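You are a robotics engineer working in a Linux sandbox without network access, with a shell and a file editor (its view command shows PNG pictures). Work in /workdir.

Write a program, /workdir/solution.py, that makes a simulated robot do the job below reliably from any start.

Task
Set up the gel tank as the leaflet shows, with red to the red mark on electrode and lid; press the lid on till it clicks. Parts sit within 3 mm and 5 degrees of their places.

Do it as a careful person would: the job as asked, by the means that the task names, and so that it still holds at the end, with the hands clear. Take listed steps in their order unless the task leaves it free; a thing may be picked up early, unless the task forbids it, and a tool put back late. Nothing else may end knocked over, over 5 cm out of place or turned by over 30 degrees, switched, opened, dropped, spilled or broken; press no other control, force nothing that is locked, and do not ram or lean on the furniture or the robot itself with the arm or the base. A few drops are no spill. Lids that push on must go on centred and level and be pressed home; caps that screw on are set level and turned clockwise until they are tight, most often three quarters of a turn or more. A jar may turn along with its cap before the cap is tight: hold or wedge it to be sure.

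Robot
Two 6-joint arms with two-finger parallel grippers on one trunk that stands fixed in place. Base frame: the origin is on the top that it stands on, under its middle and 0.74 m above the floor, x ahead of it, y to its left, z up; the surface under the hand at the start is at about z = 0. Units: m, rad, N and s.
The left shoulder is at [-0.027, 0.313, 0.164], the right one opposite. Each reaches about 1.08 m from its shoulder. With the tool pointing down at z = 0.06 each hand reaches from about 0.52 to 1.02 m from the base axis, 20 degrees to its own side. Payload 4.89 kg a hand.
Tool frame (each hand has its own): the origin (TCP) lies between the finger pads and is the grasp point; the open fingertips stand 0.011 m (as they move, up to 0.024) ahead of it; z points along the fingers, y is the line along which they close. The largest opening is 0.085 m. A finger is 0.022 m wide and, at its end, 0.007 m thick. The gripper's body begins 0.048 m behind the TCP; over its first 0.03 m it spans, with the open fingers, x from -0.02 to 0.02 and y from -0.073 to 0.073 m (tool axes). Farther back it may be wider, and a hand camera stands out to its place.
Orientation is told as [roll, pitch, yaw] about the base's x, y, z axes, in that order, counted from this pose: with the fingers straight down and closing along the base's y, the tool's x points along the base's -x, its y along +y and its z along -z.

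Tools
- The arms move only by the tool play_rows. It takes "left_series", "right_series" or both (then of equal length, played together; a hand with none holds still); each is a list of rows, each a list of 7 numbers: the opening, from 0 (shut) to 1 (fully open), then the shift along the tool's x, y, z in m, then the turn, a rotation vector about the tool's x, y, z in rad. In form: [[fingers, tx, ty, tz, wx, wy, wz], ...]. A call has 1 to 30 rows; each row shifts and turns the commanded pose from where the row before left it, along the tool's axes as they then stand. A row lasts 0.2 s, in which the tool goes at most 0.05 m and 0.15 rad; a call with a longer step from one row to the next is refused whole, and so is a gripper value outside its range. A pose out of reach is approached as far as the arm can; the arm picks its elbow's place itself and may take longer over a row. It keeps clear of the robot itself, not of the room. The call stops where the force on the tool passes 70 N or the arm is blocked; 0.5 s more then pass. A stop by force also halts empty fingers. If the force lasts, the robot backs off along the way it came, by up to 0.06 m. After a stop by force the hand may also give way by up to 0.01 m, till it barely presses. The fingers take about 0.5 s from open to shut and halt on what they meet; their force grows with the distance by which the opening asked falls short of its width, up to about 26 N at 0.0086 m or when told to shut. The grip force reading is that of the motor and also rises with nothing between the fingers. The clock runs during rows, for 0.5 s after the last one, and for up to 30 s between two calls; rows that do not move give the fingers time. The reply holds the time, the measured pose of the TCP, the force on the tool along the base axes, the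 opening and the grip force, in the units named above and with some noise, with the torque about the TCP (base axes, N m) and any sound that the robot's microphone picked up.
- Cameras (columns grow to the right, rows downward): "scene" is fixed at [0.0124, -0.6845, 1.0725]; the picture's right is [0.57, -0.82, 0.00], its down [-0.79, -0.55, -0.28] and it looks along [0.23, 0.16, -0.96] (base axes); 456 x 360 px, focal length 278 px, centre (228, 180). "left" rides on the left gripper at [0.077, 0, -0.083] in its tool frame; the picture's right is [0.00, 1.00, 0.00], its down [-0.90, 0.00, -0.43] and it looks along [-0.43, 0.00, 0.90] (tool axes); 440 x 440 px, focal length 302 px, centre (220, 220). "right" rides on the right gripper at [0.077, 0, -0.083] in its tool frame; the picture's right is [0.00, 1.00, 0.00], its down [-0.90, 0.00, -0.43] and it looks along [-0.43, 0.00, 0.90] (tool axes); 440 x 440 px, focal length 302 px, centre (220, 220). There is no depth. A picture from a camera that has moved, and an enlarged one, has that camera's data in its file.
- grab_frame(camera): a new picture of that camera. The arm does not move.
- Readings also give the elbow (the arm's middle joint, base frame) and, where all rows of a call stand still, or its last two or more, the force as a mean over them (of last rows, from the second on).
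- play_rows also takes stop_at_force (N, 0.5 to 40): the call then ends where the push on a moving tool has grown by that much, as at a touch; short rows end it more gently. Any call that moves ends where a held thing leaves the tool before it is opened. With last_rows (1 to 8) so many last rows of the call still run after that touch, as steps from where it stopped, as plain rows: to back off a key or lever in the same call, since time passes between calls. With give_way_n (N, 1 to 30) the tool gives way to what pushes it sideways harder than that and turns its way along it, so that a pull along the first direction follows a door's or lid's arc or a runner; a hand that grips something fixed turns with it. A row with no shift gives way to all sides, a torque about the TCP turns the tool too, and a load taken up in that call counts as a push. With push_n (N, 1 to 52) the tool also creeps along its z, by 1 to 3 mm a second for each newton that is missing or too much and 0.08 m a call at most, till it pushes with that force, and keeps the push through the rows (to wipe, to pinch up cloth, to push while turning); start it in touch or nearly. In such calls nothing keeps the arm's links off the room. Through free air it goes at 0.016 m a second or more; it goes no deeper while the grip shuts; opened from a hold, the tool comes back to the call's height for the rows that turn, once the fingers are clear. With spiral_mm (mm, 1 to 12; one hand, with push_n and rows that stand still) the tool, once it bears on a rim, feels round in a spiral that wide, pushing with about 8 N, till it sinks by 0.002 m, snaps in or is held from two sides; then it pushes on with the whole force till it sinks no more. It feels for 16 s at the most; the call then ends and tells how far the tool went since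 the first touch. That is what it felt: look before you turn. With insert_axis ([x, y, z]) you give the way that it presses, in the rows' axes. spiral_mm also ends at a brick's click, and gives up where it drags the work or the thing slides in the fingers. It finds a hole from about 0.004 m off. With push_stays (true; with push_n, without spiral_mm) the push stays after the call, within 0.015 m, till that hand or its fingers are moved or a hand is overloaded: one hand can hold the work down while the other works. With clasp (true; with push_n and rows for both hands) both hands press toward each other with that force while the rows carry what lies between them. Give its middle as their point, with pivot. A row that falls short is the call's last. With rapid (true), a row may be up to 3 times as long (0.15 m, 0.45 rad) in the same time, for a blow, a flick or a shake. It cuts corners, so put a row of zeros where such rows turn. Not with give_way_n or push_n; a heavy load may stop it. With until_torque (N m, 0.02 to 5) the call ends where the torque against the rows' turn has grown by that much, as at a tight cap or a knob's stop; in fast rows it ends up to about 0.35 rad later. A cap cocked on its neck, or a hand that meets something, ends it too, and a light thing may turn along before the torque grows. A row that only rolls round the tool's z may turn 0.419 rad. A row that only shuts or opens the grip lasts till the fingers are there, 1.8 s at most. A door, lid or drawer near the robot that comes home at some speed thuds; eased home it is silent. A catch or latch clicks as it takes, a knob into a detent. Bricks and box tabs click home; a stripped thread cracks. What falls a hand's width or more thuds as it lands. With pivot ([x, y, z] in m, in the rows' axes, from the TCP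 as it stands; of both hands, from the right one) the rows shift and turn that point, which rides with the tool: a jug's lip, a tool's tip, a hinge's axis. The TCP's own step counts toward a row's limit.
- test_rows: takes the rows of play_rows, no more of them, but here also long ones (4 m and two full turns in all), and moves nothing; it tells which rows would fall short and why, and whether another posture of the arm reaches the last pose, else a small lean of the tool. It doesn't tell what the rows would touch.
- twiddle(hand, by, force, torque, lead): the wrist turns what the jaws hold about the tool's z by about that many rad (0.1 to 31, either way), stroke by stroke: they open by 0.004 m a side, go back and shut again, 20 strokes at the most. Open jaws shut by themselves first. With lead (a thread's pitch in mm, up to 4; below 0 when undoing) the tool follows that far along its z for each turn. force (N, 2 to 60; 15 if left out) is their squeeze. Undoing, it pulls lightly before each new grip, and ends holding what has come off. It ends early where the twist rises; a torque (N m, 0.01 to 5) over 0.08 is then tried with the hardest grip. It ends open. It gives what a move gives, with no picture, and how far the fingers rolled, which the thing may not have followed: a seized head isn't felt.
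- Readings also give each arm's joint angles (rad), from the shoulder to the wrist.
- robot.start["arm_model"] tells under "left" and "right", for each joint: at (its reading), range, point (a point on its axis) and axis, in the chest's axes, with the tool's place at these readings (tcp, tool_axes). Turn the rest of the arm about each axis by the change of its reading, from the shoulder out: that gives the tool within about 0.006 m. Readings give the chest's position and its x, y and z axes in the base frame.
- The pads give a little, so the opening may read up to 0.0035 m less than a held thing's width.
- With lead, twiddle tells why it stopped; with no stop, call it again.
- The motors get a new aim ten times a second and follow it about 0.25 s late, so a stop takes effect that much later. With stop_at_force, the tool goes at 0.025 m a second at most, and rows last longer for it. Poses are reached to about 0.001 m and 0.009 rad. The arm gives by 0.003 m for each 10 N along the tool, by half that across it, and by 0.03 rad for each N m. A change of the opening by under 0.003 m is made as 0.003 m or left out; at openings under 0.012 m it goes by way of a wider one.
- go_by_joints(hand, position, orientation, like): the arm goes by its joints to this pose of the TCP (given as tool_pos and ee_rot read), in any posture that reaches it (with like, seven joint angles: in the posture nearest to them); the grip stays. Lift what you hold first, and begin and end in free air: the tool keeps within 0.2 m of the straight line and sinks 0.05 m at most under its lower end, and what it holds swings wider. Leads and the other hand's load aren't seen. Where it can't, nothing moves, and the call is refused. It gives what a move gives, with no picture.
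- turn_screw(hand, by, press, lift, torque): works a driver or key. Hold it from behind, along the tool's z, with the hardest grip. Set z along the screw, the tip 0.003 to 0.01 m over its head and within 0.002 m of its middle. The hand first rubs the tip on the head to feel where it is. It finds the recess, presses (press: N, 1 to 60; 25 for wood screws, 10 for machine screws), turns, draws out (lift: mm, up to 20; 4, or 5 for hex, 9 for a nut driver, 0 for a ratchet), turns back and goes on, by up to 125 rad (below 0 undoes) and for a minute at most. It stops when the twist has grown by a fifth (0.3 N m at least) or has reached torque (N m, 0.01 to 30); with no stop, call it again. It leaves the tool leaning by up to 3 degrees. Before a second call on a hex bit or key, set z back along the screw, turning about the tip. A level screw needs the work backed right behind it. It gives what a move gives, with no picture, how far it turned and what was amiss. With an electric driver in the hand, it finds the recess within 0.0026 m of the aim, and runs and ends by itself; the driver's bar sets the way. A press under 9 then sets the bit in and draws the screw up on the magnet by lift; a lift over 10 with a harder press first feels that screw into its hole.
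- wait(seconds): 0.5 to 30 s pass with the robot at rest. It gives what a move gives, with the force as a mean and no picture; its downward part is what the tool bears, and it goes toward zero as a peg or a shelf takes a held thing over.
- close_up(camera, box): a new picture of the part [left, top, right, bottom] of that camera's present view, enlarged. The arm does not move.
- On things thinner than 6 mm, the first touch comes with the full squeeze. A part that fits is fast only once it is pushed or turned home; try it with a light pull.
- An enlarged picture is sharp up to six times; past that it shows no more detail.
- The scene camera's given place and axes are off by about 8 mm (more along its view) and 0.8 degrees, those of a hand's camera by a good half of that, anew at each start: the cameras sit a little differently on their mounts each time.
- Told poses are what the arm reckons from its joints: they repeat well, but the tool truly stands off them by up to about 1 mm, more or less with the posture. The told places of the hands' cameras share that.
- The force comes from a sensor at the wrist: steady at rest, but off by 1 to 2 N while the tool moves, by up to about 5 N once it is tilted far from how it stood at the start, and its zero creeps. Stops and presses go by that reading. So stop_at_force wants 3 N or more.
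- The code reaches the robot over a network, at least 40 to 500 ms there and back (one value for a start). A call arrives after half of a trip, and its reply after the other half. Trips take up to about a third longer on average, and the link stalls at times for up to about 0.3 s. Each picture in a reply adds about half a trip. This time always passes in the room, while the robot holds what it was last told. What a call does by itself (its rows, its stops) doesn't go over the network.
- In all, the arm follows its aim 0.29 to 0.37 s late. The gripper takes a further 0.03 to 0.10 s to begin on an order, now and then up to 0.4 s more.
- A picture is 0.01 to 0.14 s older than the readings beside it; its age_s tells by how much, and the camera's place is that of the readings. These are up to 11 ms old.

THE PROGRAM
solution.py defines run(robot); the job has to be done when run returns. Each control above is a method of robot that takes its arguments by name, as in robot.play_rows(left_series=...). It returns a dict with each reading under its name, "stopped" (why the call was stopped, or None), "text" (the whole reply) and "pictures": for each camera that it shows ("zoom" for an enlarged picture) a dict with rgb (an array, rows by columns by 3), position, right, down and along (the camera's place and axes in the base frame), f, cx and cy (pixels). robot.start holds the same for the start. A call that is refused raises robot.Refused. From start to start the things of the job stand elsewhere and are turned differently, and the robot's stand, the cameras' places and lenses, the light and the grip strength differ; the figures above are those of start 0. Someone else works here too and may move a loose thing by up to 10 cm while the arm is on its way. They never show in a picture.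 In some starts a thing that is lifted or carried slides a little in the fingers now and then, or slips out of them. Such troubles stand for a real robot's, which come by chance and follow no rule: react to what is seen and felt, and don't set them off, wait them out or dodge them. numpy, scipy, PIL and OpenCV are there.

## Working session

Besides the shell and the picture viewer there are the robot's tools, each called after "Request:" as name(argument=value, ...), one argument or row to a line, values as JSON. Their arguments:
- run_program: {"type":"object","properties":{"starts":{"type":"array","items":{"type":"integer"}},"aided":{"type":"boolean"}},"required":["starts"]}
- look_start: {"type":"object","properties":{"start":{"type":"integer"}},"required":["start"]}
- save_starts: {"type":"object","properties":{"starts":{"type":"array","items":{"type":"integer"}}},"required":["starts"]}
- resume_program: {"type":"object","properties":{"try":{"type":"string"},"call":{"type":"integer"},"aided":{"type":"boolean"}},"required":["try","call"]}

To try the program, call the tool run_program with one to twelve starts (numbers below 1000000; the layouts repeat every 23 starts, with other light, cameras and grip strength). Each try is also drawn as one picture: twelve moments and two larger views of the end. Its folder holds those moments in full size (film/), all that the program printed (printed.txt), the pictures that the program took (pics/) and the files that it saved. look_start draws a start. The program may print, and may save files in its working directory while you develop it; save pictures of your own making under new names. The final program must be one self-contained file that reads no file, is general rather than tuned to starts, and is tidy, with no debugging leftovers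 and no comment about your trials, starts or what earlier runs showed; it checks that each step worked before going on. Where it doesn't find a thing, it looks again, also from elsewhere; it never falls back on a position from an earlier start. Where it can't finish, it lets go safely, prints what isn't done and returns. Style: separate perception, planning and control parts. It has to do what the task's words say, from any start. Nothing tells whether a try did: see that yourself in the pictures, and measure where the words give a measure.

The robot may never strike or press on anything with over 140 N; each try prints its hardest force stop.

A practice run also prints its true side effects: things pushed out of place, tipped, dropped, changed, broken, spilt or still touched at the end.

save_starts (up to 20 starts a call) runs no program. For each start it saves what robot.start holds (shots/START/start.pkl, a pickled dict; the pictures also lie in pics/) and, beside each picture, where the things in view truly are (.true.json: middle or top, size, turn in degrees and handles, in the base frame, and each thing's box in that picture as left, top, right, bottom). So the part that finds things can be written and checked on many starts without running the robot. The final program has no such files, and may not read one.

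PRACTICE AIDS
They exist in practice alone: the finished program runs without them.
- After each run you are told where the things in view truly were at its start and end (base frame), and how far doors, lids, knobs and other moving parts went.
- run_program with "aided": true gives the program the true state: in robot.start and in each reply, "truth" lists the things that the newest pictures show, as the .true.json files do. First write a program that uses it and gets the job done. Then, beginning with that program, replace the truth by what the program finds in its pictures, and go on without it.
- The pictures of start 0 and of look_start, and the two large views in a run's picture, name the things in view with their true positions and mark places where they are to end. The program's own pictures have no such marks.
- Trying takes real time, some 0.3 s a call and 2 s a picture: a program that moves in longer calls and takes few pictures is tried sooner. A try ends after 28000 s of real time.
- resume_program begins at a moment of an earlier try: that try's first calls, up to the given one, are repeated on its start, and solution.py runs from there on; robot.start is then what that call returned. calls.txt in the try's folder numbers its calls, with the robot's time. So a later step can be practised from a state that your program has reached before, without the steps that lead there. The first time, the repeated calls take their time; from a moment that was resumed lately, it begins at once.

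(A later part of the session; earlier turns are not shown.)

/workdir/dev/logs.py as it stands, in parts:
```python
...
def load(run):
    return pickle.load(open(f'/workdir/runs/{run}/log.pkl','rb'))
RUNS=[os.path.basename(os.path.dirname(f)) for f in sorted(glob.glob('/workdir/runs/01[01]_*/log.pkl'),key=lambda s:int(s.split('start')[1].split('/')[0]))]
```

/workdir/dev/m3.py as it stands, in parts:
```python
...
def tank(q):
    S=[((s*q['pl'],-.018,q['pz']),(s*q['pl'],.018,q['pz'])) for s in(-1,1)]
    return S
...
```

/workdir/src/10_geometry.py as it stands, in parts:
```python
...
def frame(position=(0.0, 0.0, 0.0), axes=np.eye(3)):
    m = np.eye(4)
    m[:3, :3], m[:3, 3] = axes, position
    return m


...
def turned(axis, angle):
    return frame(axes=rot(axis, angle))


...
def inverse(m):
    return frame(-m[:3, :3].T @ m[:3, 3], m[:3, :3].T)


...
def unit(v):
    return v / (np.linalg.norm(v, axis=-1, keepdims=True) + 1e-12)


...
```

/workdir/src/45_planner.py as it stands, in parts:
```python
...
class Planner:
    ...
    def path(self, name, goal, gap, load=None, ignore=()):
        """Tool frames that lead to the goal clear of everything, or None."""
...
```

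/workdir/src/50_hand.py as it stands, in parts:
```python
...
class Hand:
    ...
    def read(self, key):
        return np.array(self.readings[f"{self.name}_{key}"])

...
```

```bash
cd /workdir && cat src/50_hand.py dev/aided1.py dev/build.sh dev/logs.py dev/feas.py
```

```text
# ---------------------------------------------------------------------------
# Control
# ---------------------------------------------------------------------------

FULL_OPENING = 0.085


class Hand:
    """Drives one arm and keeps track of the pose that it was last told."""

    def __init__(self, robot, name, readings):
        self.robot, self.name, self.readings = robot, name, readings
        self.arm = Arm(name, robot.start)
        self.aim = self.pose
        self.opening = self.gap

    def read(self, key):
        return np.array(self.readings[f"{self.name}_{key}"])

    @property
    def pose(self):
        return frame(self.read("tool_pos"), Rotation.from_euler("xyz", self.read("ee_rot")).as_matrix() @ DOWN)

    @property
    def posture(self):
        return np.delete(self.read("joint angles"), 2)

    @property
    def gap(self):
        return float(self.read("finger_gap"))

    @property
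    def force(self):
        return self.read("ft_force")

    def play(self, tools, **options):
        """Goes through the tool frames, one a row; returns why it stopped short, or None."""
        for first in range(0, len(tools), 30):
            batch = [self.aim] + list(tools[first:first + 30])
            steps = [inverse(a) @ b for a, b in zip(batch[:-1], batch[1:])]
            rows = [[min(self.opening / FULL_OPENING, 1.0), *step[:3, 3].tolist(),
                     *turn_vector(step[:3, :3]).tolist()] for step in steps]
            reply = self.robot.play_rows(**{self.name + "_series": rows}, **options)
            self.readings.update(reply)
            self._follow_up(batch, reply["stopped"])
            if reply["stopped"]:
                return reply["stopped"]
        return None

    def _follow_up(self, batch, stopped):
        """Works out where the aim now lies, from the rows and the measured pose."""
        pose, aim = self.pose, batch[-1]
        if stopped:
            line = [m for a, b in zip(batch[:-1], batch[1:]) for m in [a] + between(a, b, 0.0003, 0.004)]
            aim = min(line, key=lambda m: np.dot(apart(m, pose), (1.0, 0.1)))
        distance, angle = apart(aim, pose)
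        pressing = np.linalg.norm(self.force) > 6.0
        if not pressing and (distance > 0.003 or angle > 0.025):
            aim = pose
        elif not pressing and not stopped and len(batch) > 4:
            aim = aim @ twist_frame(0.15 * np.r_[(inverse(aim) @ pose)[:3, 3], turn_vector((inverse(aim) @ pose)[:3, :3])])
        self.aim = aim

    def line(self, goal, step=0.02, **options):
        return self.play(between(self.aim, goal, step, 0.1), **options)

    def follow(self, tools):
        frames = [self.aim]
        for tool in tools:
            frames += between(frames[-1], tool, 0.048, 0.145)
        return self.play(frames[1:])

    def set_opening(self, opening):
        self.opening = opening
        self.play([self.aim] * 2)

    def wait(self, seconds=0.5):
        self.readings.update(self.robot.wait(seconds=seconds))

import pickle,time,json
NAMES={'gel tank':'tank','gel carrier':'carrier','black electrode plate':'black electrode','red electrode plate':'red electrode','purple well comb':'purple comb','yellow well comb':'yellow comb','green well comb':'green comb','safety lid':'lid','gel tank leaflet':'leaflet'}
def run(robot):
    readings=dict(robot.start);hands={n:Hand(robot,n,readings) for n in('left','right')}
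    places={};done=set();LOG=[];pl=Planner(hands,places)
    def absorb(truth):
        gates=[t for t in truth if t['name']=='casting gate']
        for t in truth:
            n=NAMES.get(t['name'])
            if t['name']=='casting gate':
                if len(gates)==2 and 'second gate' not in places and 'first gate' not in done: n='first gate' if t is gates[0] else 'second gate'
                else: continue
            if n is None or n in done: continue
            m=flat_frame(*t['centre'][:2],np.radians(t['yaw']),t['foot_top_z'][0])
            if n=='leaflet': m=m@frame((0,-.0965,0))
            if n in places and apart(m,places[n])[0]>.003: print('MOVED',n,places[n][:3,3].round(3),m[:3,3],np.degrees(apart(m,places[n])[1]).round(),t['tilt'],readings['clock'],LOG[-1]['tag'])
            places[n]=m
        if 'plate rack' not in places and all(k in places for k in('red electrode','black electrode','first gate','second gate')):
            c=np.mean([places[k][:2,3] for k in('red electrode','black electrode','first gate','second gate')],axis=0)
            places['plate rack']=flat_frame(*c,yaw_of(places['red electrode']))
        if 'comb rack' not in places and 'purple comb' in places:
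            places['comb rack']=flat_frame(*places['purple comb'][:2,3],yaw_of(places['purple comb']))
    def snap(tag,cam,box=None):
        o=robot.close_up(camera=cam,box=box) if box else robot.grab_frame(camera=cam)
        P=o['pictures']['zoom' if box else cam]
        LOG.append(dict(tag=tag,cam=cam,pic=P,truth=o.get('truth'),readings={k:v for k,v in readings.items() if k not in('pictures','truth','text','arm_model')},places=dict(places)))
        absorb(o.get('truth',[]));return P
    def go(h,goal,load=None,ignore=()):
        t=time.time();p=pl.path(h.name,goal,h.gap,load,ignore)
        if p is None: print('NO PATH');return 'nopath'
        t=time.time()-t
        s=h.follow(p)
        d=apart(h.pose,goal)
        if s or d[0]>.002 or t>3: print('  go',len(p),'plan %.1fs'%t,np.round(d,4),s)
        return s
    try:
        S=robot.start['pictures']['scene'];focus=S['position']-S['along']*S['position'][2]/S['along'][2]
        main='left' if focus[1]>0 else 'right';h=hands[main];idle=hands['left' if main=='right' else 'right']
        for k in hands.values():
            if k.pose[2,3]<.38: k.line(raised(k.aim,.38-k.pose[2,3]),.04)
        for r in pl.rests(idle.name):
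            if go(idle,r) is None: break
        g=np.stack(np.meshgrid(np.arange(-.05,1.1,.06),np.arange(-1.3,1.3,.06),[.03]),-1).reshape(-1,3)
        w=np.exp(-(np.linalg.norm((g-focus)[:,:2],axis=1)/.5)**4)*(np.linalg.norm((g-h.arm.shoulder)[:,:2],axis=1)<1.0)
        g,w=g[w>.02],w[w>.02];used=[]
        for i in range(3):
            t=time.time();L=pl.lookouts(main,g,w,used);print('lookout',L[0][0],L[0][1][:3,3].round(2),'%.1fs'%(time.time()-t))
            for _,tool in L:
                if go(h,tool) is None: break
            w=w*np.where(pl.sight(main,tool,g)[0],.15,1);used.append((tool@HAND_CAMERA)[:3,3])
            snap('survey',main)
            if i!=1: snap('scene','scene')
            for b in ([0,0,240,240],[200,0,440,240],[100,200,340,440]): snap('surveyz',main,b)
        absorb(robot.start['truth'])
        print(sorted(places))
        tank=places['tank'];c=tank[:3,3]+(0,0,.02);pts=carry(tank,[(x,y,.02) for x in(-.12,0,.12) for y in(-.05,.05)])
        head=h.arm.side*h.arm.postures(frame(c+(0,0,.15),DOWN))[0,0]
        for dy,pitch in((-1.9,.1),(0,.3),(1.9,0)):
            like=looking_at(c,.26,rot(2,head+dy)@rot(1,pitch)@DOWN)
            for v in pl.viewpoints(main,c,pts,.26,like)[:4]:
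                if go(h,v) is None: break
            snap('calib',main)
        for thing,(host,x,z) in SEATS.items():
            shape=SHAPES[thing];grip=shape.grip
            if thing not in places: print('UNKNOWN',thing);continue
            def goals():
                g=places['tank']@frame((x,0,z));return [g] if shape.keyed else [g,half_turn(g)]
            for attempt in range(3):
                t=time.time();M=pl.moves(thing,goals(),[main])
                if not M: break
                m=M[0];pose=places[thing];pick=pose@m.grasp
                c=carry(pose,(0,0,grip.top*.8));mid,half=shape.bounds
                pts=carry(pose,[(a*half[0],b*half[1],grip.top*.8) for a in(-1,0,1) for b in(-1,1)])
                dist=.27 if thing=='lid' else .2
                for v in pl.viewpoints(main,c,pts,dist,looking_at(c,dist,pick[:3,:3]))[:4]:
                    if go(h,v) is None: break
                P=snap('look '+thing,main)
                if apart(pose,places[thing])[0]<.003: break
            if not M: print('NO MOVE',thing);continue
            print(thing,'tilt',np.degrees(np.arccos(-m.grasp[2,2])).round(),'lift',m.lift,'merit',round(m.merit,3),'t',readings['clock'])
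            k=int(302*(np.hypot(*half[:2])+.025)/dist);snap('lookz '+thing,main,[220-k,220-k,220+k,220+k])
            pick=places[thing]@m.grasp
            h.opening=grip.opening
            go(h,raised(pick,.04),ignore=pl.neighbours(places[thing])|{thing})
            s=h.line(pick,.01,stop_at_force=8)
            h.set_opening(0.0);print('  grip',h.gap,h.read('gripper_force'),h.force,s)
            snap('gripped '+thing,main)
            s=h.line(raised(h.aim,m.lift),.015);print('  lifted',h.gap,h.force,s)
            done.add(thing);near=pl.neighbours(places[thing]);del places[thing]
            load=load_beads(shape,inverse(m.grasp))
            def goal(): return min(goals(),key=lambda g:apart(g,m.goal)[1])
            if not s: s=go(h,raised(goal()@m.grasp,max(.095-z,shape.entry+HOVER)),load)
            if not s: s=h.line(raised(goal()@m.grasp,shape.entry+HOVER),.015)
            if s:
                print('LOST',thing,s[:60],readings.get('heard'),readings['clock'],h.pose[:3,3].round(3),'from',pick[:3,3].round(3));h.wait();h.opening=.06;h.line(raised(h.aim,.08),.03);snap('lost '+thing,main);snap('lost '+thing,'scene')
                print([(t['name'],t['centre'],t['yaw'],t['tilt']) for k in(-1,-2) for t in LOG[k]['truth'] if t['tilt']>2 or NAMES.get(t['name'])==thing]);continue
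            snap('hover '+thing,main);snap('hoverz '+thing,main,[130,150,310,330])
            exp=h.pose@inverse(m.grasp);ec=carry(exp,shape.bounds[0])
            for t in LOG[-2]['truth']:
                if NAMES.get(t['name'],'gate') in thing and np.linalg.norm(t['centre']-ec)<.03:
                    e=exp[:3,:3].T@(t['centre']-ec)
                    if np.abs(e).max()>.002 or t['tilt']>1: print('SLIDE',thing,(e*1e3).round(1),t['tilt'],h.gap)
            h.line(raised(goal()@m.grasp,shape.entry+HOVER))
            f0=h.force
            s=h.line(raised(goal()@m.grasp,-.003),.005,stop_at_force=10)
            print('  inserted',((inverse(goal())@h.pose@inverse(m.grasp))[:3,3]*1e3).round(1),h.force-f0,h.gap,s and s[:40])
            if thing=='lid':
                readings.pop('heard',None)
                for i in range(9):
                    s=h.line(raised(h.aim,-.003),.002);print('  press',((inverse(goal())@h.pose@inverse(m.grasp))[:3,3]*1e3).round(1),h.force-f0,h.gap,s,[(k,v) for k,v in readings.items() if 'sound' in k or 'heard' in k])
                    if 'heard' in readings or h.force[2]>50: break
                h.line(h.pose)
            h.set_opening(grip.opening)
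            h.line(raised(h.aim,.07),.015)
            places[thing]=goal()
            snap('placed '+thing,main)
            print('  truth',[((carry(inverse(goal()),t['centre'])-shape.bounds[0]).round(4)*1e3,t['tilt']) for t in LOG[-1]['truth'] if np.linalg.norm(t['centre'][:2]-goal()[:2,3])<.02 and NAMES.get(t['name'],'gate') in thing])
        h.line(raised(h.aim,.05),.03);snap('end',main)
    finally:
        pickle.dump(LOG,open('log.pkl','wb'))
#!/bin/bash
cd /workdir; cat src/00_head.py src/10_geometry.py src/20_parts.py src/40_arm.py src/45_planner.py src/50_hand.py dev/aided1.py > solution.py
import pickle,glob,os
def load(run):
    return pickle.load(open(f'/workdir/runs/{run}/log.pkl','rb'))
RUNS=[os.path.basename(os.path.dirname(f)) for f in sorted(glob.glob('/workdir/runs/01[01]_*/log.pkl'),key=lambda s:int(s.split('start')[1].split('/')[0]))]
import json,pickle,sys
for f in ('00_head','10_geometry','40_arm'): exec(open(f'src/{f}.py').read())
def truth(i):
    th={}
    for k in (i,i+23,i+46,i+69):
      for c in ('scene','left','right'):
        try: T=json.load(open(f'shots/{k}/pics/000_{c}.true.json'))['things']
        except: continue
        seen=set()
        for t in T:
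            n=t['name']
            if n in seen: n+='2'
            seen.add(n); th.setdefault(n,t)
    return th
P=lambda t,z=0:flat_frame(t['centre'][0],t['centre'][1],np.radians(t['yaw']),z)
if __name__=='__main__':
  s=pickle.load(open('shots/0/start.pkl','rb'));arms={h:Arm(h,s) for h in('left','right')}
  for h,a in arms.items():
    q=np.delete(s['arm_model'][h]['at'],2);T=a.tools(q);print(T[0,:3,3],s[h+'_tool_pos'],a.postures(T)-q)
  mast=beads((0,0,0.05),(-0.2,0,0.8),0.07,12)
  for i in range(23):
    th=truth(i);tank=P(th['gel tank']);leaf=P(th['gel tank leaflet'])@frame((0,-.0965,0)) if 'gel tank leaflet' in th else None
    ops=[('R','red electrode plate',.056,.098,.066,1,.02),('B','black electrode plate',.056,-.098,.066,1,.02),('C','gel carrier',.036,0,.062,0,.07),('G','casting gate',.046,.057,.068,1,.02),('G','casting gate2',.046,-.057,.068,1,.02),
      ('p','purple well comb',.05,.028,.076,1,.02),('g','green well comb',.05,-.028,.076,1,.02),('L','safety lid',.064,0,.104,0,.03)]
    out=[]
    h='left' if th['gel tank']['centre'][1]>0 else 'right';a=arms[h]
    def clear(T,gap):
        q=a.postures(T);sl=a.slack(q)
        if sl.min()<0.03: return -1,'J'
        b=a.body(q,hand_beads(gap))
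        d=dict(s=gap_between(join(b['hand'],b['wrist']),b['foot']).min(),u=gap_between(b['hand'],join(b['upper'],b['fore'])).min(),m=gap_between(join(*b.values()),(mast[None,:,:3],mast[:,3])).min())
        if leaf is not None:d['l']=gap_to_leaflet(join(b['upper'],b['fore'],b['wrist'],b['hand']),leaf).min()
        k=min(d,key=d.get);return d[k],k
    for tag,n,zt,x,zp,thin,gap in ops:
        best=[]
        for tilt in (0,10,-10,20,-20,30,-30,40,-40):
          for f in(0,np.pi):
            for f2 in ((0,np.pi) if tag!='L' else (0,)):
              G=turned(2,f+thin*np.pi/2)@frame((0,0,-.008))@turned(1,np.radians(tilt))@frame((0,0,.018),DOWN)
              A=P(th[n],zt)@G;B=tank@flat_frame(x,0,f2,zp)@G
              c1=clear([A,raised(A,.045)],gap);c2=clear([B,raised(B,.055)],gap)
              c=min(c1,c2);best.append((min(c[0],.03)-abs(tilt)*2e-4,c[0],tilt,c[1]+('P' if c1<c2 else 'T')))
        b=max(best);out.append(f"{tag}:{b[1]*1e3:.0f}/{b[2]}{b[3]}" if b[0]<.0299 else f"{tag}:ok")
    print(i,h,'' if leaf is not None else 'noleaf',' '.join(out))
```

```bash
cd /workdir && cat dev/showlog.py dev/mont.py dev/t4.py dev/t3.py dev/t1.py; python3 -c "
import sys; sys.path.insert(0,'dev')
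from logs import *
L=load(RUNS[0]); print(RUNS)
for i,e in enumerate(L): print(i,e['tag'],e['cam'],e['pic']['rgb'].shape,round(e['pic']['f']),end=' | ')
print(); print(L[0]['truth'][0]); print(L[0]['readings'].keys()); print({k:v for k,v in L[0]['pic'].items() if k!='rgb'})
"
```

```text
import pickle,sys,cv2
from mont import mont
L=pickle.load(open(sys.argv[1],'rb'))
idx=eval(sys.argv[2]) if len(sys.argv)>2 else range(len(L))
ims=[]
for i in idx:
    im=L[i]['pic']['rgb'][...,::-1].copy();cv2.putText(im,f"{i} {L[i]['tag']}",(3,14),0,0.45,(0,0,255),1);ims.append(im)
mont(ims,int(sys.argv[3]) if len(sys.argv)>3 else 4,'dev/m.png',float(sys.argv[4]) if len(sys.argv)>4 else 1)
import sys,cv2,numpy as np
def mont(files,cols,out,scale=1.0):
    ims=[cv2.imread(f) if isinstance(f,str) else f for f in files]
    ims=[cv2.resize(i,None,fx=scale,fy=scale,interpolation=cv2.INTER_CUBIC if scale>1 else cv2.INTER_AREA) for i in ims]
    h=max(i.shape[0] for i in ims);w=max(i.shape[1] for i in ims)
    rows=(len(ims)+cols-1)//cols
    M=np.zeros((rows*h,cols*w,3),np.uint8)
    for k,i in enumerate(ims):
        M[k//cols*h:k//cols*h+i.shape[0],k%cols*w:k%cols*w+i.shape[1]]=i
    cv2.imwrite(out,M)
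if __name__=='__main__':
    mont(sys.argv[4:],int(sys.argv[2]),sys.argv[1],float(sys.argv[3]))
import sys;sys.path.insert(0,'dev')
from logs import *
exec(open('src/00_head.py').read()+open('src/10_geometry.py').read())
np.set_printoptions(precision=2,suppress=True,linewidth=200)
def white(rgb):
    a=cv2.GaussianBlur(rgb.astype('f4'),(0,0),2);g=np.log(a.mean(2)+5)
    busy=cv2.GaussianBlur(np.abs(g-cv2.GaussianBlur(g,(0,0),4)),(0,0),6)
    ok=(busy<np.percentile(busy,50))&(g>np.percentile(g,35))
    return np.median(a[ok],axis=0)
S={}
for r in RUNS:
    L=load(r);W=[white(l['pic']['rgb']) for l in L if l['tag'] in('survey','calib')]
    w=np.median(W,axis=0);print(r,w,[np.round(x/w,2).tolist() for x in W[:4]])
    for l in L:
        if l['tag'].startswith(('placed','look ','calib')):
            P=l['pic'];a=cv2.GaussianBlur(P['rgb'].astype('f4'),(0,0),1)/w
            hsv=cv2.cvtColor(a.astype('f4'),cv2.COLOR_RGB2HSV)[:250]
            m=(hsv[...,1]>.35)&(hsv[...,2]>.12)
            S.setdefault(r,[]).append(hsv[m][::7])
im=np.zeros((len(S)*70,1440,3),np.uint8)
for i,(r,v) in enumerate(S.items()):
    v=np.vstack(v);H,_,_=np.histogram2d(1-v[:,1],(v[:,0]+30)%360,bins=(65,720),range=((0,.65),(0,360)))
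    im[i*70:i*70+65]=cv2.resize(np.clip(np.log1p(H)*50,0,255).astype('u1'),(1440,65))[...,None]
for h in range(-30,330,15): cv2.putText(im,str(h),((h+30)*4,12),0,.35,(0,255,255));im[:,(h+30)*4,1]=90
cv2.imwrite('dev/m.png',im)
exec(open('solution.py').read())
np.set_printoptions(precision=3,suppress=True,linewidth=200)
O=pickle.load(open('runs/012_start13/log.pkl','rb'))
st=pickle.load(open('shots/13/start.pkl','rb'));arm=Arm('right',st)
O=[o for o in O if np.argmin(o[1])<2]
q=np.array([o[0] for o in O]);ok=np.array(['every' in o[2] for o in O]);g=np.array([o[1].min() for o in O])
b=arm.body(q,hand_beads(.074));H=join(b['hand'],b['wrist']);F=join(b['foot'],b['upper'])
D=np.linalg.norm(H[0][:,:,None]-F[0][:,None],axis=-1)-H[1][:,None]-F[1]
for i in np.argsort(-g):
    if (not ok[i] and g[i]>.014) or (ok[i] and g[i]<.022):
        a,c=np.unravel_index(D[i].argmin(),D[i].shape)
        p=(H[0][i,a]-arm.shoulder)@rot(2,q[i,0])
        print('+' if ok[i] else 'X',round(g[i]*1e3),'hand',a,'foot',c,p,q[i,1].round(2),O[i][2][28:60] if not ok[i] else '',O[i][2].split('short by')[-1][:8] if not ok[i] else '')
import sys;sys.path.insert(0,'dev')
from feas import truth,P
exec(open('solution.py').read())
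class R: pass
for i in (1,6):
    r=R();r.start=pickle.load(open(f'shots/{i}/start.pkl','rb'))
    readings=dict(r.start);hands={n:Hand(r,n,readings) for n in('left','right')}
    th=truth(i);places={}
    for n,t in th.items():
        k={**NAMES,'casting gate':'first gate','casting gate2':'second gate'}.get(n)
        if k: places[k]=P(t,t['foot_top_z'][0])
    places['leaflet']=places['leaflet']@frame((0,-.0965,0))
    c=np.mean([places[k][:2,3] for k in('red electrode','black electrode','first gate','second gate')],axis=0)
    places['plate rack']=flat_frame(*c,yaw_of(places['red electrode']))
    places['comb rack']=flat_frame(*places['purple comb'][:2,3],yaw_of(places['purple comb']))
    pl=Planner(hands,places)
    for thing,(host,x,z) in SEATS.items():
        g=places['tank']@frame((x,0,z));G=[g] if SHAPES[thing].keyed else [g,half_turn(g)]
        t=time.time();M=pl.moves(thing,G,['left' if i==1 else 'right'])
        print(i,thing,len(M),M and (np.degrees(np.arccos(-M[0].grasp[2,2])).round(),M[0].merit),time.time()-t)
['011_start0', '010_start1', '011_start2', '011_start3', '011_start4', '011_start5', '010_start6', '011_start7', '011_start8', '011_start9', '011_start10', '011_start11', '011_start12', '011_start13']
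0 survey right (440, 440, 3) 302 | 1 scene scene (360, 456, 3) 278 | 2 surveyz right (440, 440, 3) 553 | 3 surveyz right (440, 440, 3) 553 | 4 surveyz right (440, 440, 3) 553 | 5 survey right (440, 440, 3) 302 | 6 surveyz right (440, 440, 3) 553 | 7 surveyz right (440, 440, 3) 553 | 8 surveyz right (440, 440, 3) 553 | 9 survey right (440, 440, 3) 302 | 10 scene scene (360, 456, 3) 278 | 11 surveyz right (440, 440, 3) 553 | 12 surveyz right (440, 440, 3) 553 | 13 surveyz right (440, 440, 3) 553 | 14 calib right (440, 440, 3) 302 | 15 calib right (440, 440, 3) 302 | 16 calib right (440, 440, 3) 302 | 17 look red electrode right (440, 440, 3) 302 | 18 lookz red electrode right (440, 440, 3) 829 | 19 gripped red electrode right (440, 440, 3) 302 | 20 hover red electrode right (440, 440, 3) 302 | 21 hoverz red electrode right (440, 440, 3) 737 | 22 placed red electrode right (440, 440, 3) 302 | 23 look black electrode right (440, 440, 3) 302 | 24 lookz black electrode right (440, 440, 3) 829 | 25 gripped black electrode right (440, 440, 3) 302 | 26 hover black electrode right (440, 440, 3) 302 | 27 hoverz black electrode right (440, 440, 3) 737 | 28 placed black electrode right (440, 440, 3) 302 | 29 look carrier right (440, 440, 3) 302 | 30 lookz carrier right (440, 440, 3) 535 | 31 gripped carrier right (440, 440, 3) 302 | 32 hover carrier right (440, 440, 3) 302 | 33 hoverz carrier right (440, 440, 3) 737 | 34 placed carrier right (440, 440, 3) 302 | 35 look first gate right (440, 440, 3) 302 | 36 lookz first gate right (440, 440, 3) 829 | 37 gripped first gate right (440, 440, 3) 302 | 38 hover first gate right (440, 440, 3) 302 | 39 hoverz first gate right (440, 440, 3) 737 | 40 placed first gate right (440, 440, 3) 302 | 41 look second gate right (440, 440, 3) 302 | 42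 lookz second gate right (440, 440, 3) 829 | 43 gripped second gate right (440, 440, 3) 302 | 44 hover second gate right (440, 440, 3) 302 | 45 hoverz second gate right (440, 440, 3) 737 | 46 placed second gate right (440, 440, 3) 302 | 47 look purple comb right (440, 440, 3) 302 | 48 lookz purple comb right (440, 440, 3) 829 | 49 gripped purple comb right (440, 440, 3) 302 | 50 hover purple comb right (440, 440, 3) 302 | 51 hoverz purple comb right (440, 440, 3) 737 | 52 placed purple comb right (440, 440, 3) 302 | 53 look yellow comb right (440, 440, 3) 302 | 54 lookz yellow comb right (440, 440, 3) 829 | 55 gripped yellow comb right (440, 440, 3) 302 | 56 hover yellow comb right (440, 440, 3) 302 | 57 hoverz yellow comb right (440, 440, 3) 737 | 58 placed yellow comb right (440, 440, 3) 302 | 59 look green comb right (440, 440, 3) 302 | 60 lookz green comb right (440, 440, 3) 829 | 61 gripped green comb right (440, 440, 3) 302 | 62 hover green comb right (440, 440, 3) 302 | 63 hoverz green comb right (440, 440, 3) 737 | 64 placed green comb right (440, 440, 3) 302 | 65 look lid right (440, 440, 3) 302 | 66 lookz lid right (440, 440, 3) 420 | 67 gripped lid right (440, 440, 3) 302 | 68 hover lid right (440, 440, 3) 302 | 69 hoverz lid right (440, 440, 3) 737 | 70 placed lid right (440, 440, 3) 302 | 71 end right (440, 440, 3) 302 | 
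{'name': 'gel tank', 'centre': [0.154, -0.638, 0.024], 'size': [0.25, 0.1, 0.048], 'yaw': 169.0, 'tilt': 0, 'foot_top_z': [0.0, 0.048]}
dict_keys(['stopped', 'clock', 'left_tool_pos', 'left_ee_rot', 'left_ft_force', 'left_moment', 'left_finger_gap', 'left_gripper_force', 'left_joint angles', 'left_elbow', 'right_tool_pos', 'right_ee_rot', 'right_ft_force', 'right_moment', 'right_finger_gap', 'right_gripper_force', 'right_joint angles', 'right_elbow', 'chest position', 'chest axes', "left joints allow a turn about the tool's z of", "right joints allow a turn about the tool's z of", 'the left upper arm leant on something, up to 13 N', 'the left upper arm leant on something, up to 8 N'])
{'position': array([ 0.431 , -0.6539,  0.5383]), 'right': array([ 0.7679,  0.6407, -0.0033]), 'down': array([ 0.6407, -0.7679, -0.0031]), 'along': array([-4.5e-03,  3.0e-04, -1.0e+00]), 'f': 301.6, 'cx': 220.0, 'cy': 220.0, 'age_s': 0.02}
```

```bash
cd /workdir && python3 dev/showlog.py runs/011_start0/log.pkl "[0,1,5,9,10,14,15,16,17]" 3 1
```

```text
(no output)
```

View /workdir/dev/m.png

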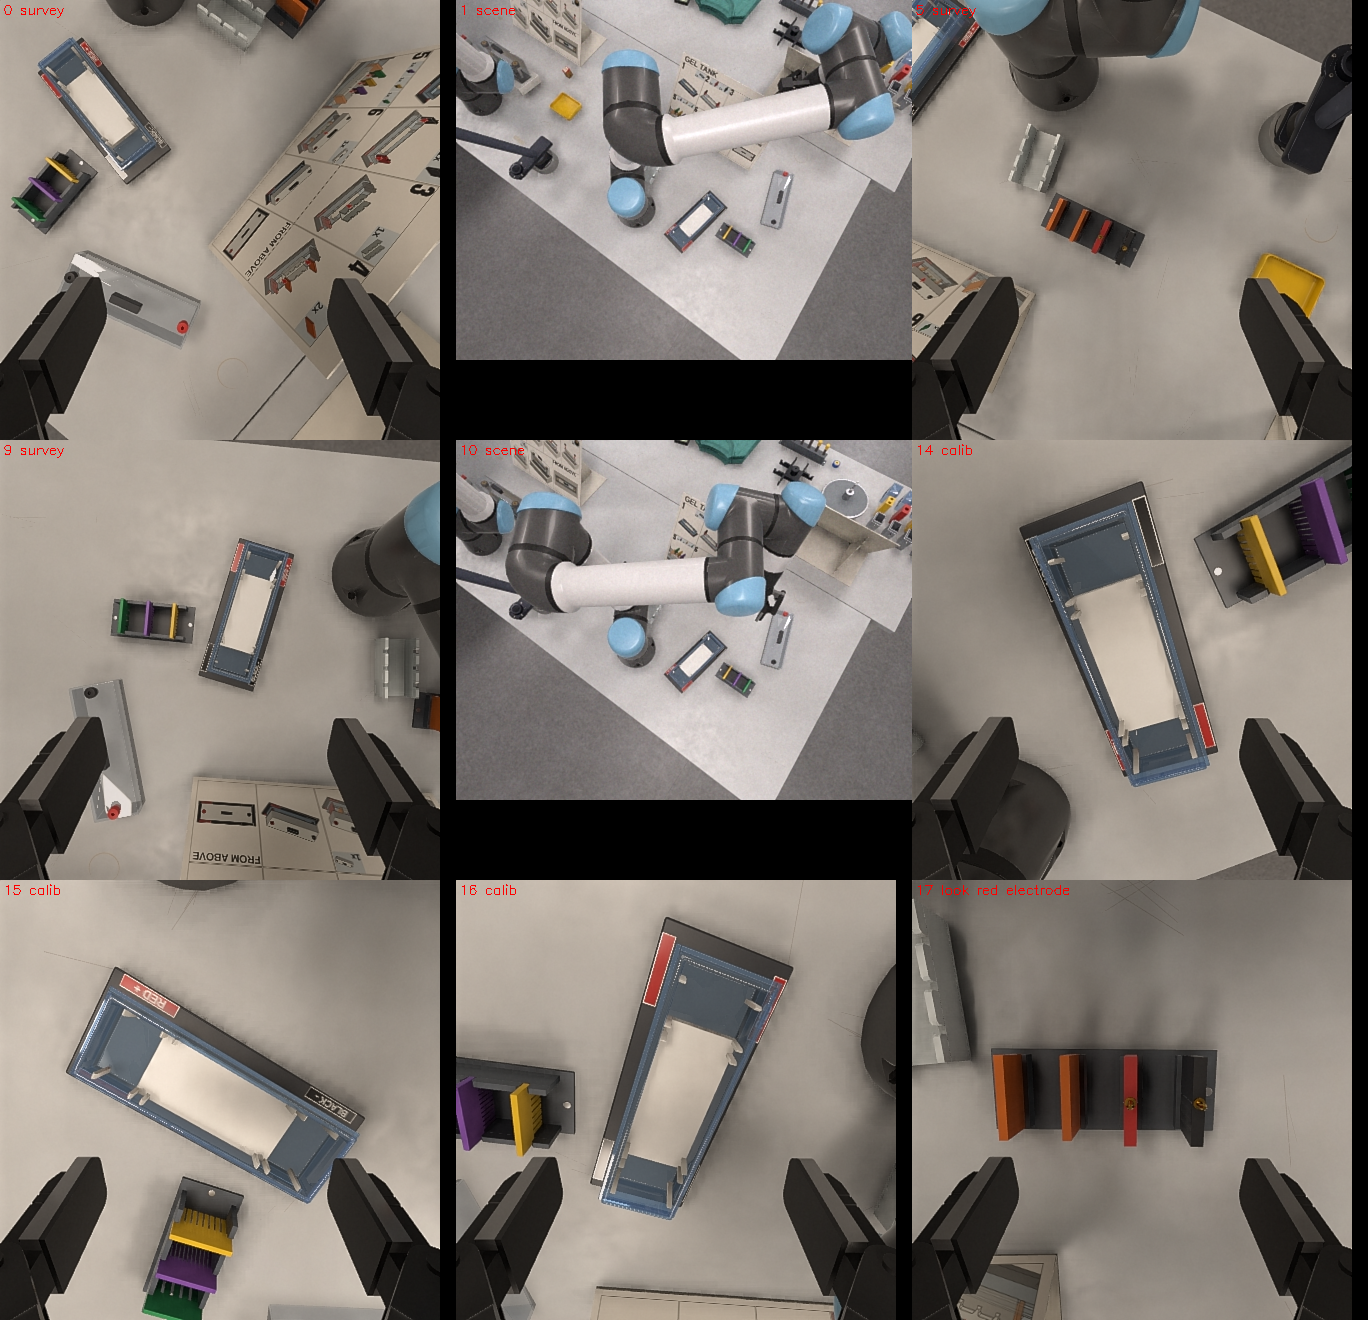

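```bash
cd /workdir && python3 dev/showlog.py runs/011_start0/log.pkl "[20,21,24,27,30,32,34,48,63,66,68,70]" 4 0.9
```

```text
(no output)
```

View /workdir/dev/m.png

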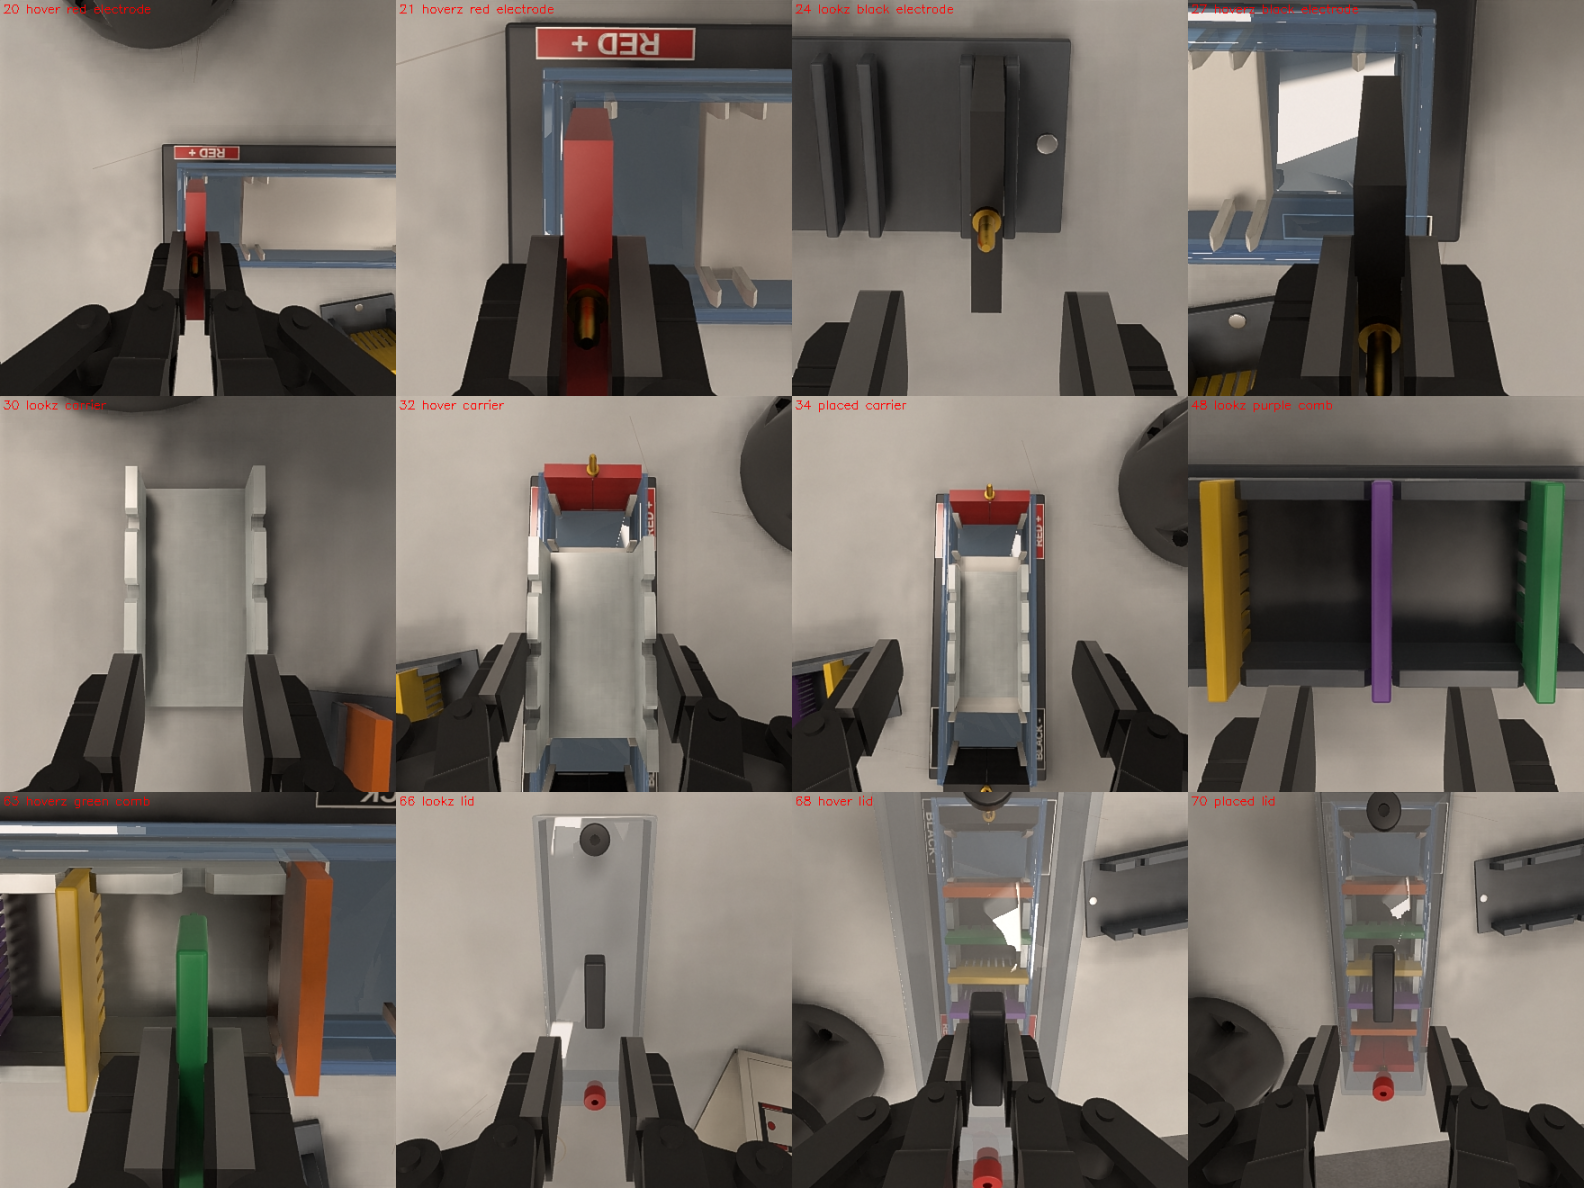

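```bash
cd /workdir && mkdir -p old && cp -r src old/src_v1 && cat > src/20_parts.py <<'EOF'


# ---------------------------------------------------------------------------
# The things of the job, measured in mm. Each has its origin under its middle
# and z up; the tank's and the lid's x points to the red end, a plate's x
# through its faces.
# ---------------------------------------------------------------------------

CHANNELS = ("any", "light", "dark", "warm", "red", "orange", "yellow", "green", "blue", "purple")
SIDES = (-1, 1)


def span(extent):
    """A range as (low, high); a single number n stands for -n..n."""
    return (-extent, extent) if np.isscalar(extent) else tuple(sorted(extent))


def block(x, y, z):
    """A box as its middle and its half sizes, in m."""
    spans = np.array([span(x), span(y), span(z)]) * MM
    return np.array([spans.mean(axis=1), (spans[:, 1] - spans[:, 0]) / 2])


def corners(box):
    return box[0] + box[1] * np.array(list(itertools.product(SIDES, repeat=3)))


def rectangle(u, v):
    (u0, u1), (v0, v1) = span(u), span(v)
    return [(u0, v0), (u1, v0), (u1, v1), (u0, v1)]


def circle(u, radius):
    return [(u + radius * np.cos(a), radius * np.sin(a)) for a in np.arange(16) * np.pi / 8]


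def prism(outline, extent, channel="any", axis=2, step=3.0, foot=True):
    """Points on the edges of an anticlockwise outline drawn out along an axis.

    Each row holds a point, the normals of the two faces that meet there, and
    the channel in which the thing is brighter than what lies behind it.
    """
    outline, (low, high), rows = np.array(outline, float), span(extent), []
    sides = np.roll(outline, -1, axis=0) - outline
    normals = np.c_[unit(sides[:, ::-1] * (1, -1)), np.zeros(len(sides))]

    def add(start, end, first, second):
        count = max(int(round(np.linalg.norm(end - start) / step)), 1 if len(outline) > 4 else 3)
        for t in (np.arange(count) + 0.5) / count:
            rows.append([(start + t * (end - start)) * MM, first, second])

    for i, (point, side) in enumerate(zip(outline, sides)):
        for level, facing in ((high, 1), (low, -1))[:1 + foot]:
            add(np.r_[point, level], np.r_[point + side, level], normals[i], (0, 0, facing))
        if high > low and np.cross(normals[i - 1], normals[i])[2] > 0:
            add(np.r_[point, low], np.r_[point, high], normals[i - 1], normals[i])
    rows = np.roll(np.array(rows), axis + 1, axis=2).reshape(-1, 9)
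    return np.c_[rows, np.full(len(rows), CHANNELS.index(channel))]


def rim_probes(channel, x, y, z, margin, count):
    """Probes across the outline of a rectangle: (channel, point inside, point outside)."""
    long = [(channel, (u, s * (y - margin), z), (u, s * (y + margin), z))
            for s in SIDES for u in np.linspace(-x + 2 * margin, x - 2 * margin, count)]
    return long + [(channel, (s * (x - margin), v, z), (s * (x + margin), v, z))
                   for s in SIDES for v in (-y / 2, y / 2)]


@dataclass(frozen=True, eq=False)
class Pinch:
    """A piece of a part that the fingers can close on, along one of the part's axes."""
    piece: np.ndarray
    axis: int
    opening: float
    penalty: float = 0.0

    @property
    def width(self):
        return 2 * self.piece[1, self.axis]


@dataclass(frozen=True, eq=False)
class Shape:
    solids: list                # boxes that make up the thing
    edges: np.ndarray           # rows of prism()
    probes: list = ()           # contrasts that tell it from above, see rim_probes()
    paints: list = ()           # (box, channel, weight) for telling it in any attitude
    pinches: list = ()
    rests: list = ()            # attitudes in which it may be put down on the bench
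    twins: list = ()            # turns about its middle that leave it looking the same
    entry: float = 0.0          # how far over its seat it first meets its guides
    clear: bool = False         # hides nothing that lies behind it

    @cached_property
    def bounds(self):
        points = np.vstack([corners(box) for box in self.solids])
        return block(*(np.c_[points.min(axis=0), points.max(axis=0)] / MM))

    def alike(self, pose):
        """The frames that stand for the same placing as this one."""
        middle = frame(self.bounds[0])
        return [pose] + [pose @ middle @ twin @ inverse(middle) for twin in self.twins]


UPRIGHT, HALF_TURN = np.eye(4), turned(2, np.pi)
LYING = [turned(1, s * np.pi / 2) for s in SIDES]


def tank_shape():
    solids = [block(125, 50, (0, 10)), block(106, 32, (10, 14)), block(63.5, 28.5, (14, 26))]
    edges = [prism(rectangle(125, 50), (0, 10), "dark", step=5),
             prism(rectangle(63.5, 28.5), (14, 26), "light", step=5)]
    probes = rim_probes("dark", 125, 50, 10, 7, 4)
    for s in SIDES:
        solids += [block(106, (s * 28.5, s * 32), (10, 48)), block((s * 102.5, s * 106), 32, (10, 48)),
                   block(111, (s * 32, s * 37), (36, 40)), block((s * 106, s * 111), 37, (36, 40))]
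        solids += [block((t * x - 1.75, t * x + 1.75), (s * 24, s * 28.5), (14, 46))
                   for t in SIDES for x in (52.3, 62.3, 92)]
        edges += [prism(rectangle((t * 65, t * 115), (s * 38, s * 48)), (10, 10), "light", step=5, foot=False)
                  for t in SIDES]
        probes += [("red", (x, s * 43, 10), (-x, s * 43, 10)) for x in (75, 90, 105)]
        probes += [("light", (s * 45, y, 26), (s * 85, y, 14)) for y in (-12, 12)]
        probes += [("blue", (s * 85, y, 14), (s * 30, y, 26)) for y in (-12, 12)]
    return Shape(solids, np.vstack(edges), probes)


def rack_shape(length, solids, height, colours):
    probes = rim_probes("dark", length, 31, 4, 7, 5)
    probes += [(colour, (x, y, height), (x, y * 60 / 18, 4)) for colour, x in colours for y in (-18, 18)] * 2
    return Shape([block(length, 31, (0, 4))] + solids,
                 prism(rectangle(length, 31), (0, 4), "dark", step=4), probes)


def plate_pinches(thickness, z, opening):
    body = block(thickness / 2, 28, z)
    return [Pinch(body, 0, opening), Pinch(body, 1, 0.070, 0.02)]


def electrode_shape(channel):
    body, pin = block(4, 28, (0, 52)), block(2.3, 2.3, (52, 67))
    edges = [prism(rectangle(4, 28), (0, 52), channel if channel == "red" else "any"),
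             prism(circle(0, 4.2), (52, 54), "yellow", step=1, foot=False),
             prism(circle(0, 2.2), (54, 66), "yellow", step=1.5, foot=False)]
    return Shape([body, pin], np.vstack(edges), paints=[(body, channel, 1), (pin, "yellow", 6)],
                 pinches=plate_pinches(8, (0, 52), 0.026) + [Pinch(body, 2, 0.085, 0.04)],
                 rests=[UPRIGHT] + LYING, twins=[HALF_TURN], entry=0.034)


def gate_shape():
    body = block(3, 28, (0, 42))
    return Shape([body], prism(rectangle(3, 28), (0, 42), "orange"), paints=[(body, "orange", 1)],
                 pinches=plate_pinches(6, (0, 42), 0.022) + [Pinch(body, 2, 0.056, 0.04)],
                 rests=[UPRIGHT] + LYING, twins=[turned(axis, np.pi) for axis in range(3)], entry=0.022)


def comb_shape(channel):
    spine, teeth = block(2.5, 28, (22.5, 44)), block(1, 22.5, (0, 22.5))
    return Shape([spine, teeth], prism(rectangle(2.5, 28), (22.5, 44), channel),
                 paints=[(spine, channel, 1), (teeth, channel, 0.5)],
                 pinches=plate_pinches(5, (22.5, 44), 0.019) + [Pinch(block(1, 22.5, (0, 44)), 2, 0.058, 0.05)],
                 rests=LYING, twins=[HALF_TURN], entry=0.030)


def carrier_shape():
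    notches = [(x + dx, z) for x in (28, 0, -28)
               for dx, z in ((5, 36), (2.8, 33), (2.8, 28.5), (-2.8, 28.5), (-2.8, 33), (-5, 36))]
    wall = [(z, x) for x, z in [(-50, 0), (50, 0), (50, 36)] + notches + [(-50, 36)]][::-1]
    floor = block(50, 28, (0, 4))
    solids, edges, probes = [floor], [prism(rectangle(50, 23), (0, 4))], []
    pinches = [Pinch(block(50, 28, (0, 36)), 1, 0.074), Pinch(block(50, 19, (0, 4)), 2, 0.022, 0.04)]
    for s in SIDES:
        y = (s * 23, s * 28)
        solids += [block(50, y, (0, 28.5))]
        solids += [block((t * a, t * b), y, (28.5, 36)) for t in SIDES for a, b in ((4, 24), (32, 50))]
        edges += [prism(wall, y, axis=1)]
        probes += [("light", (t * x, s * 25.5, 36), (t * x, s * beside, 36))
                   for t in SIDES for x in (10, 18, 38, 46) for beside in (18, 33)]
        probes += [("light", (x + dx, s * 25.5, 36), (x, s * 25.5, 36))
                   for x in (-28, 0, 28, -55, 55) for dx in (-11, 11) if abs(x + dx) < 50]
        pinches += [Pinch(block(50, y, (4, 36)), 1, 0.024, 0.015)]
    return Shape(solids, np.vstack(edges), probes, pinches=pinches, rests=[UPRIGHT] + LYING,
                 twins=[HALF_TURN], entry=0.022)


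def lid_shape():
    handle = block(25, 7, (46, 64))
    sockets = [block((s * 89, s * 107), 9, (46, 54)) for s in SIDES]
    edges = [prism(rectangle(111, 37), (0, 46), step=8),
             prism(rectangle(25, 7), (46, 64), "dark", step=2.5),
             prism(circle(-98, 9), (46, 54), "dark", foot=False),
             prism(circle(98, 9), (46, 54), "red", foot=False)]
    probes = rim_probes("dark", 111, 37, 46, 7, 4)
    probes += [("dark", (x, 0, z), (x, s * 20, 46)) for s in SIDES for x, z in ((-18, 64), (0, 64), (18, 64))]
    probes += [(channel, (x, 0, 54), (x + dx, dy, 46)) for channel, x in (("dark", -98), ("red", 98))
               for dx, dy in ((0, -22), (0, 22), (-0.25 * x, -10), (-0.25 * x, 10))]
    return Shape([block(111, 37, (0, 46)), handle] + sockets, np.vstack(edges), probes,
                 paints=[(handle, "dark", 1), (sockets[0], "dark", 1), (sockets[1], "red", 2)],
                 pinches=[Pinch(handle, 1, 0.040), Pinch(handle, 0, 0.070, 0.012)],
                 rests=[UPRIGHT], entry=0.041, clear=True)


# A leaflet's origin is the middle of its lower front edge; its face leans back along y.
LEAFLET_WIDTH, LEAFLET_SIDE = 420, [(0, 0), (193, 0), (155, 265)]


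def leaflet_shape():
    x, slope = LEAFLET_WIDTH / 2, np.r_[0, LEAFLET_SIDE[2]]
    probes = [("warm", np.r_[u, 0, 0] + 0.05 * slope, (u, -18, 0)) for u in np.linspace(20 - x, x - 20, 10)]
    probes += [("warm", np.r_[s * (x - 14), 0, 0] + t * slope, np.r_[s * (x + 18), 0, 0] + t * slope)
               for s in SIDES for t in (0.05, 0.2, 0.35, 0.5, 0.7, 0.9)]
    edges = prism(LEAFLET_SIDE, x, axis=0, step=8)
    return Shape([], edges[np.abs(edges[:, 1:3] @ unit(slope[:0:-1] * (1, -1))) < MM], probes)


PLATE_SLOTS, COMB_SLOTS = (-63, -21, 21, 63), (-42, 0, 42)
SHAPES = {
    "leaflet": leaflet_shape(),
    "tank": tank_shape(),
    "plate rack": rack_shape(
        87, [block((x + s * 4.3, x + s * 8.3), 28, (4, 16)) for x in PLATE_SLOTS for s in SIDES], 44,
        [("red", -21), ("orange", 21), ("orange", 63)]),
    "comb rack": rack_shape(
        72, [block(59, (s * 23, s * 28), (4, 28.5)) for s in SIDES]
        + [block((s * a, s * b), (t * 23, t * 28), (28.5, 36))
           for s in SIDES for t in SIDES for a, b in ((4, 38), (46, 59))], 46,
        [("yellow", -42), ("purple", 0), ("green", 42)]),
    "red electrode": electrode_shape("red"),
    "black electrode": electrode_shape("dark"),
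    "carrier": carrier_shape(),
    "first gate": gate_shape(),
    "second gate": gate_shape(),
    "purple comb": comb_shape("purple"),
    "yellow comb": comb_shape("yellow"),
    "green comb": comb_shape("green"),
    "lid": lid_shape(),
}

# Each rack's slots, the height at which parts stand in them, and the parts that it keeps.
RACKS = {
    "plate rack": (PLATE_SLOTS, 4, ("red electrode", "first gate", "second gate", "black electrode")),
    "comb rack": (COMB_SLOTS, 6, ("purple comb", "yellow comb", "green comb")),
}

# The leaflet's steps in their order: each part and its seat (x, z) in the tank.
SEATS = {
    "red electrode": (98, 14),
    "black electrode": (-98, 14),
    "carrier": (0, 26),
    "first gate": (57.3, 26),
    "second gate": (-57.3, 26),
    "purple comb": (28, 32),
    "yellow comb": (0, 32),
    "green comb": (-28, 32),
    "lid": (0, 40),
}


def seat_of(thing, tank):
    x, z = SEATS[thing]
    return tank @ frame((x * MM, 0.0, z * MM))


def finger_reach(gap):
    """How far the fingertips stand ahead of the TCP at an opening."""
    return 0.0243 - 0.0133 * ((gap - 0.015) / 0.070) ** 2
EOF
cat > src/00_head.py <<'EOF'
"""Sets up a gel tank: electrodes, carrier, casting gates, combs and lid."""

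import itertools
from dataclasses import dataclass
from functools import cache, cached_property

import cv2
import numpy as np
from scipy.optimize import least_squares
from scipy.spatial.transform import Rotation

MM = 1e-3
EOF
python3 - <<'EOF'
exec(open('src/00_head.py').read()+open('src/10_geometry.py').read()+open('src/20_parts.py').read())
for k,s in SHAPES.items(): print(k,len(s.solids),s.edges.shape,len(s.probes))
import sys;sys.path.insert(0,'dev')
from logs import *
L=load(RUNS[0])
for t in L[5]['truth']: print(t)
EOF
```

```text
leaflet 0 (180, 10) 22
tank 23 (552, 10) 26
plate rack 9 (252, 10) 26
comb rack 11 (220, 10) 26
red electrode 2 (364, 10) 0
black electrode 2 (364, 10) 0
carrier 11 (688, 10) 48
first gate 1 (144, 10) 0
second gate 1 (144, 10) 0
purple comb 2 (116, 10) 0
yellow comb 2 (116, 10) 0
green comb 2 (116, 10) 0
lid 4 (432, 10) 26
{'name': 'gel tank', 'centre': [0.154, -0.638, 0.024], 'size': [0.25, 0.1, 0.048], 'yaw': 169.0, 'tilt': 0, 'foot_top_z': [0.0, 0.048]}
{'name': 'gel carrier', 'centre': [0.22, -0.376, 0.018], 'size': [0.1, 0.056, 0.036], 'yaw': 5.0, 'tilt': 0, 'foot_top_z': [0.0, 0.036]}
{'name': 'black electrode plate', 'centre': [0.29, -0.177, 0.038], 'size': [0.008, 0.056, 0.067], 'yaw': -90.0, 'tilt': 0, 'foot_top_z': [0.004, 0.071]}
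{'name': 'red electrode plate', 'centre': [0.29, -0.219, 0.038], 'size': [0.008, 0.056, 0.067], 'yaw': -90.0, 'tilt': 0, 'foot_top_z': [0.004, 0.071]}
{'name': 'casting gate', 'centre': [0.29, -0.261, 0.025], 'size': [0.006, 0.056, 0.042], 'yaw': -90.0, 'tilt': 0, 'foot_top_z': [0.004, 0.046]}
{'name': 'casting gate', 'centre': [0.29, -0.303, 0.025], 'size': [0.006, 0.056, 0.042], 'yaw': -90.0, 'tilt': 0, 'foot_top_z': [0.004, 0.046]}
{'name': 'green well comb', 'centre': [0.18, -0.842, 0.028], 'size': [0.005, 0.056, 0.044], 'yaw': -90.0, 'tilt': 0, 'foot_top_z': [0.006, 0.05]}
{'name': 'purple well comb', 'centre': [0.18, -0.8, 0.028], 'size': [0.005, 0.056, 0.044], 'yaw': -90.0, 'tilt': 0, 'foot_top_z': [0.006, 0.05]}
{'name': 'safety lid', 'centre': [0.402, -0.85, 0.032], 'size': [0.222, 0.074, 0.064], 'yaw': 16.0, 'tilt': 0, 'foot_top_z': [0.0, 0.064]}
{'name': 'clamp nut', 'centre': [0.242, 0.488, 0.126], 'size': [0.028, 0.028, 0.016], 'yaw': -90.0, 'tilt': 10, 'foot_top_z': [0.116, 0.136]}
{'name': 'clamp bar', 'centre': [0.24, 0.4, 0.112], 'size': [0.2, 0.02, 0.012], 'yaw': -90.0, 'tilt': 10, 'foot_top_z': [0.104, 0.12]}
{'name': 'electrode cover', 'centre': [0.239, 0.4, 0.107], 'size': [0.22, 0.056, 0.11], 'yaw': -90.0, 'tilt': 10, 'foot_top_z': [0.048, 0.166]}
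```

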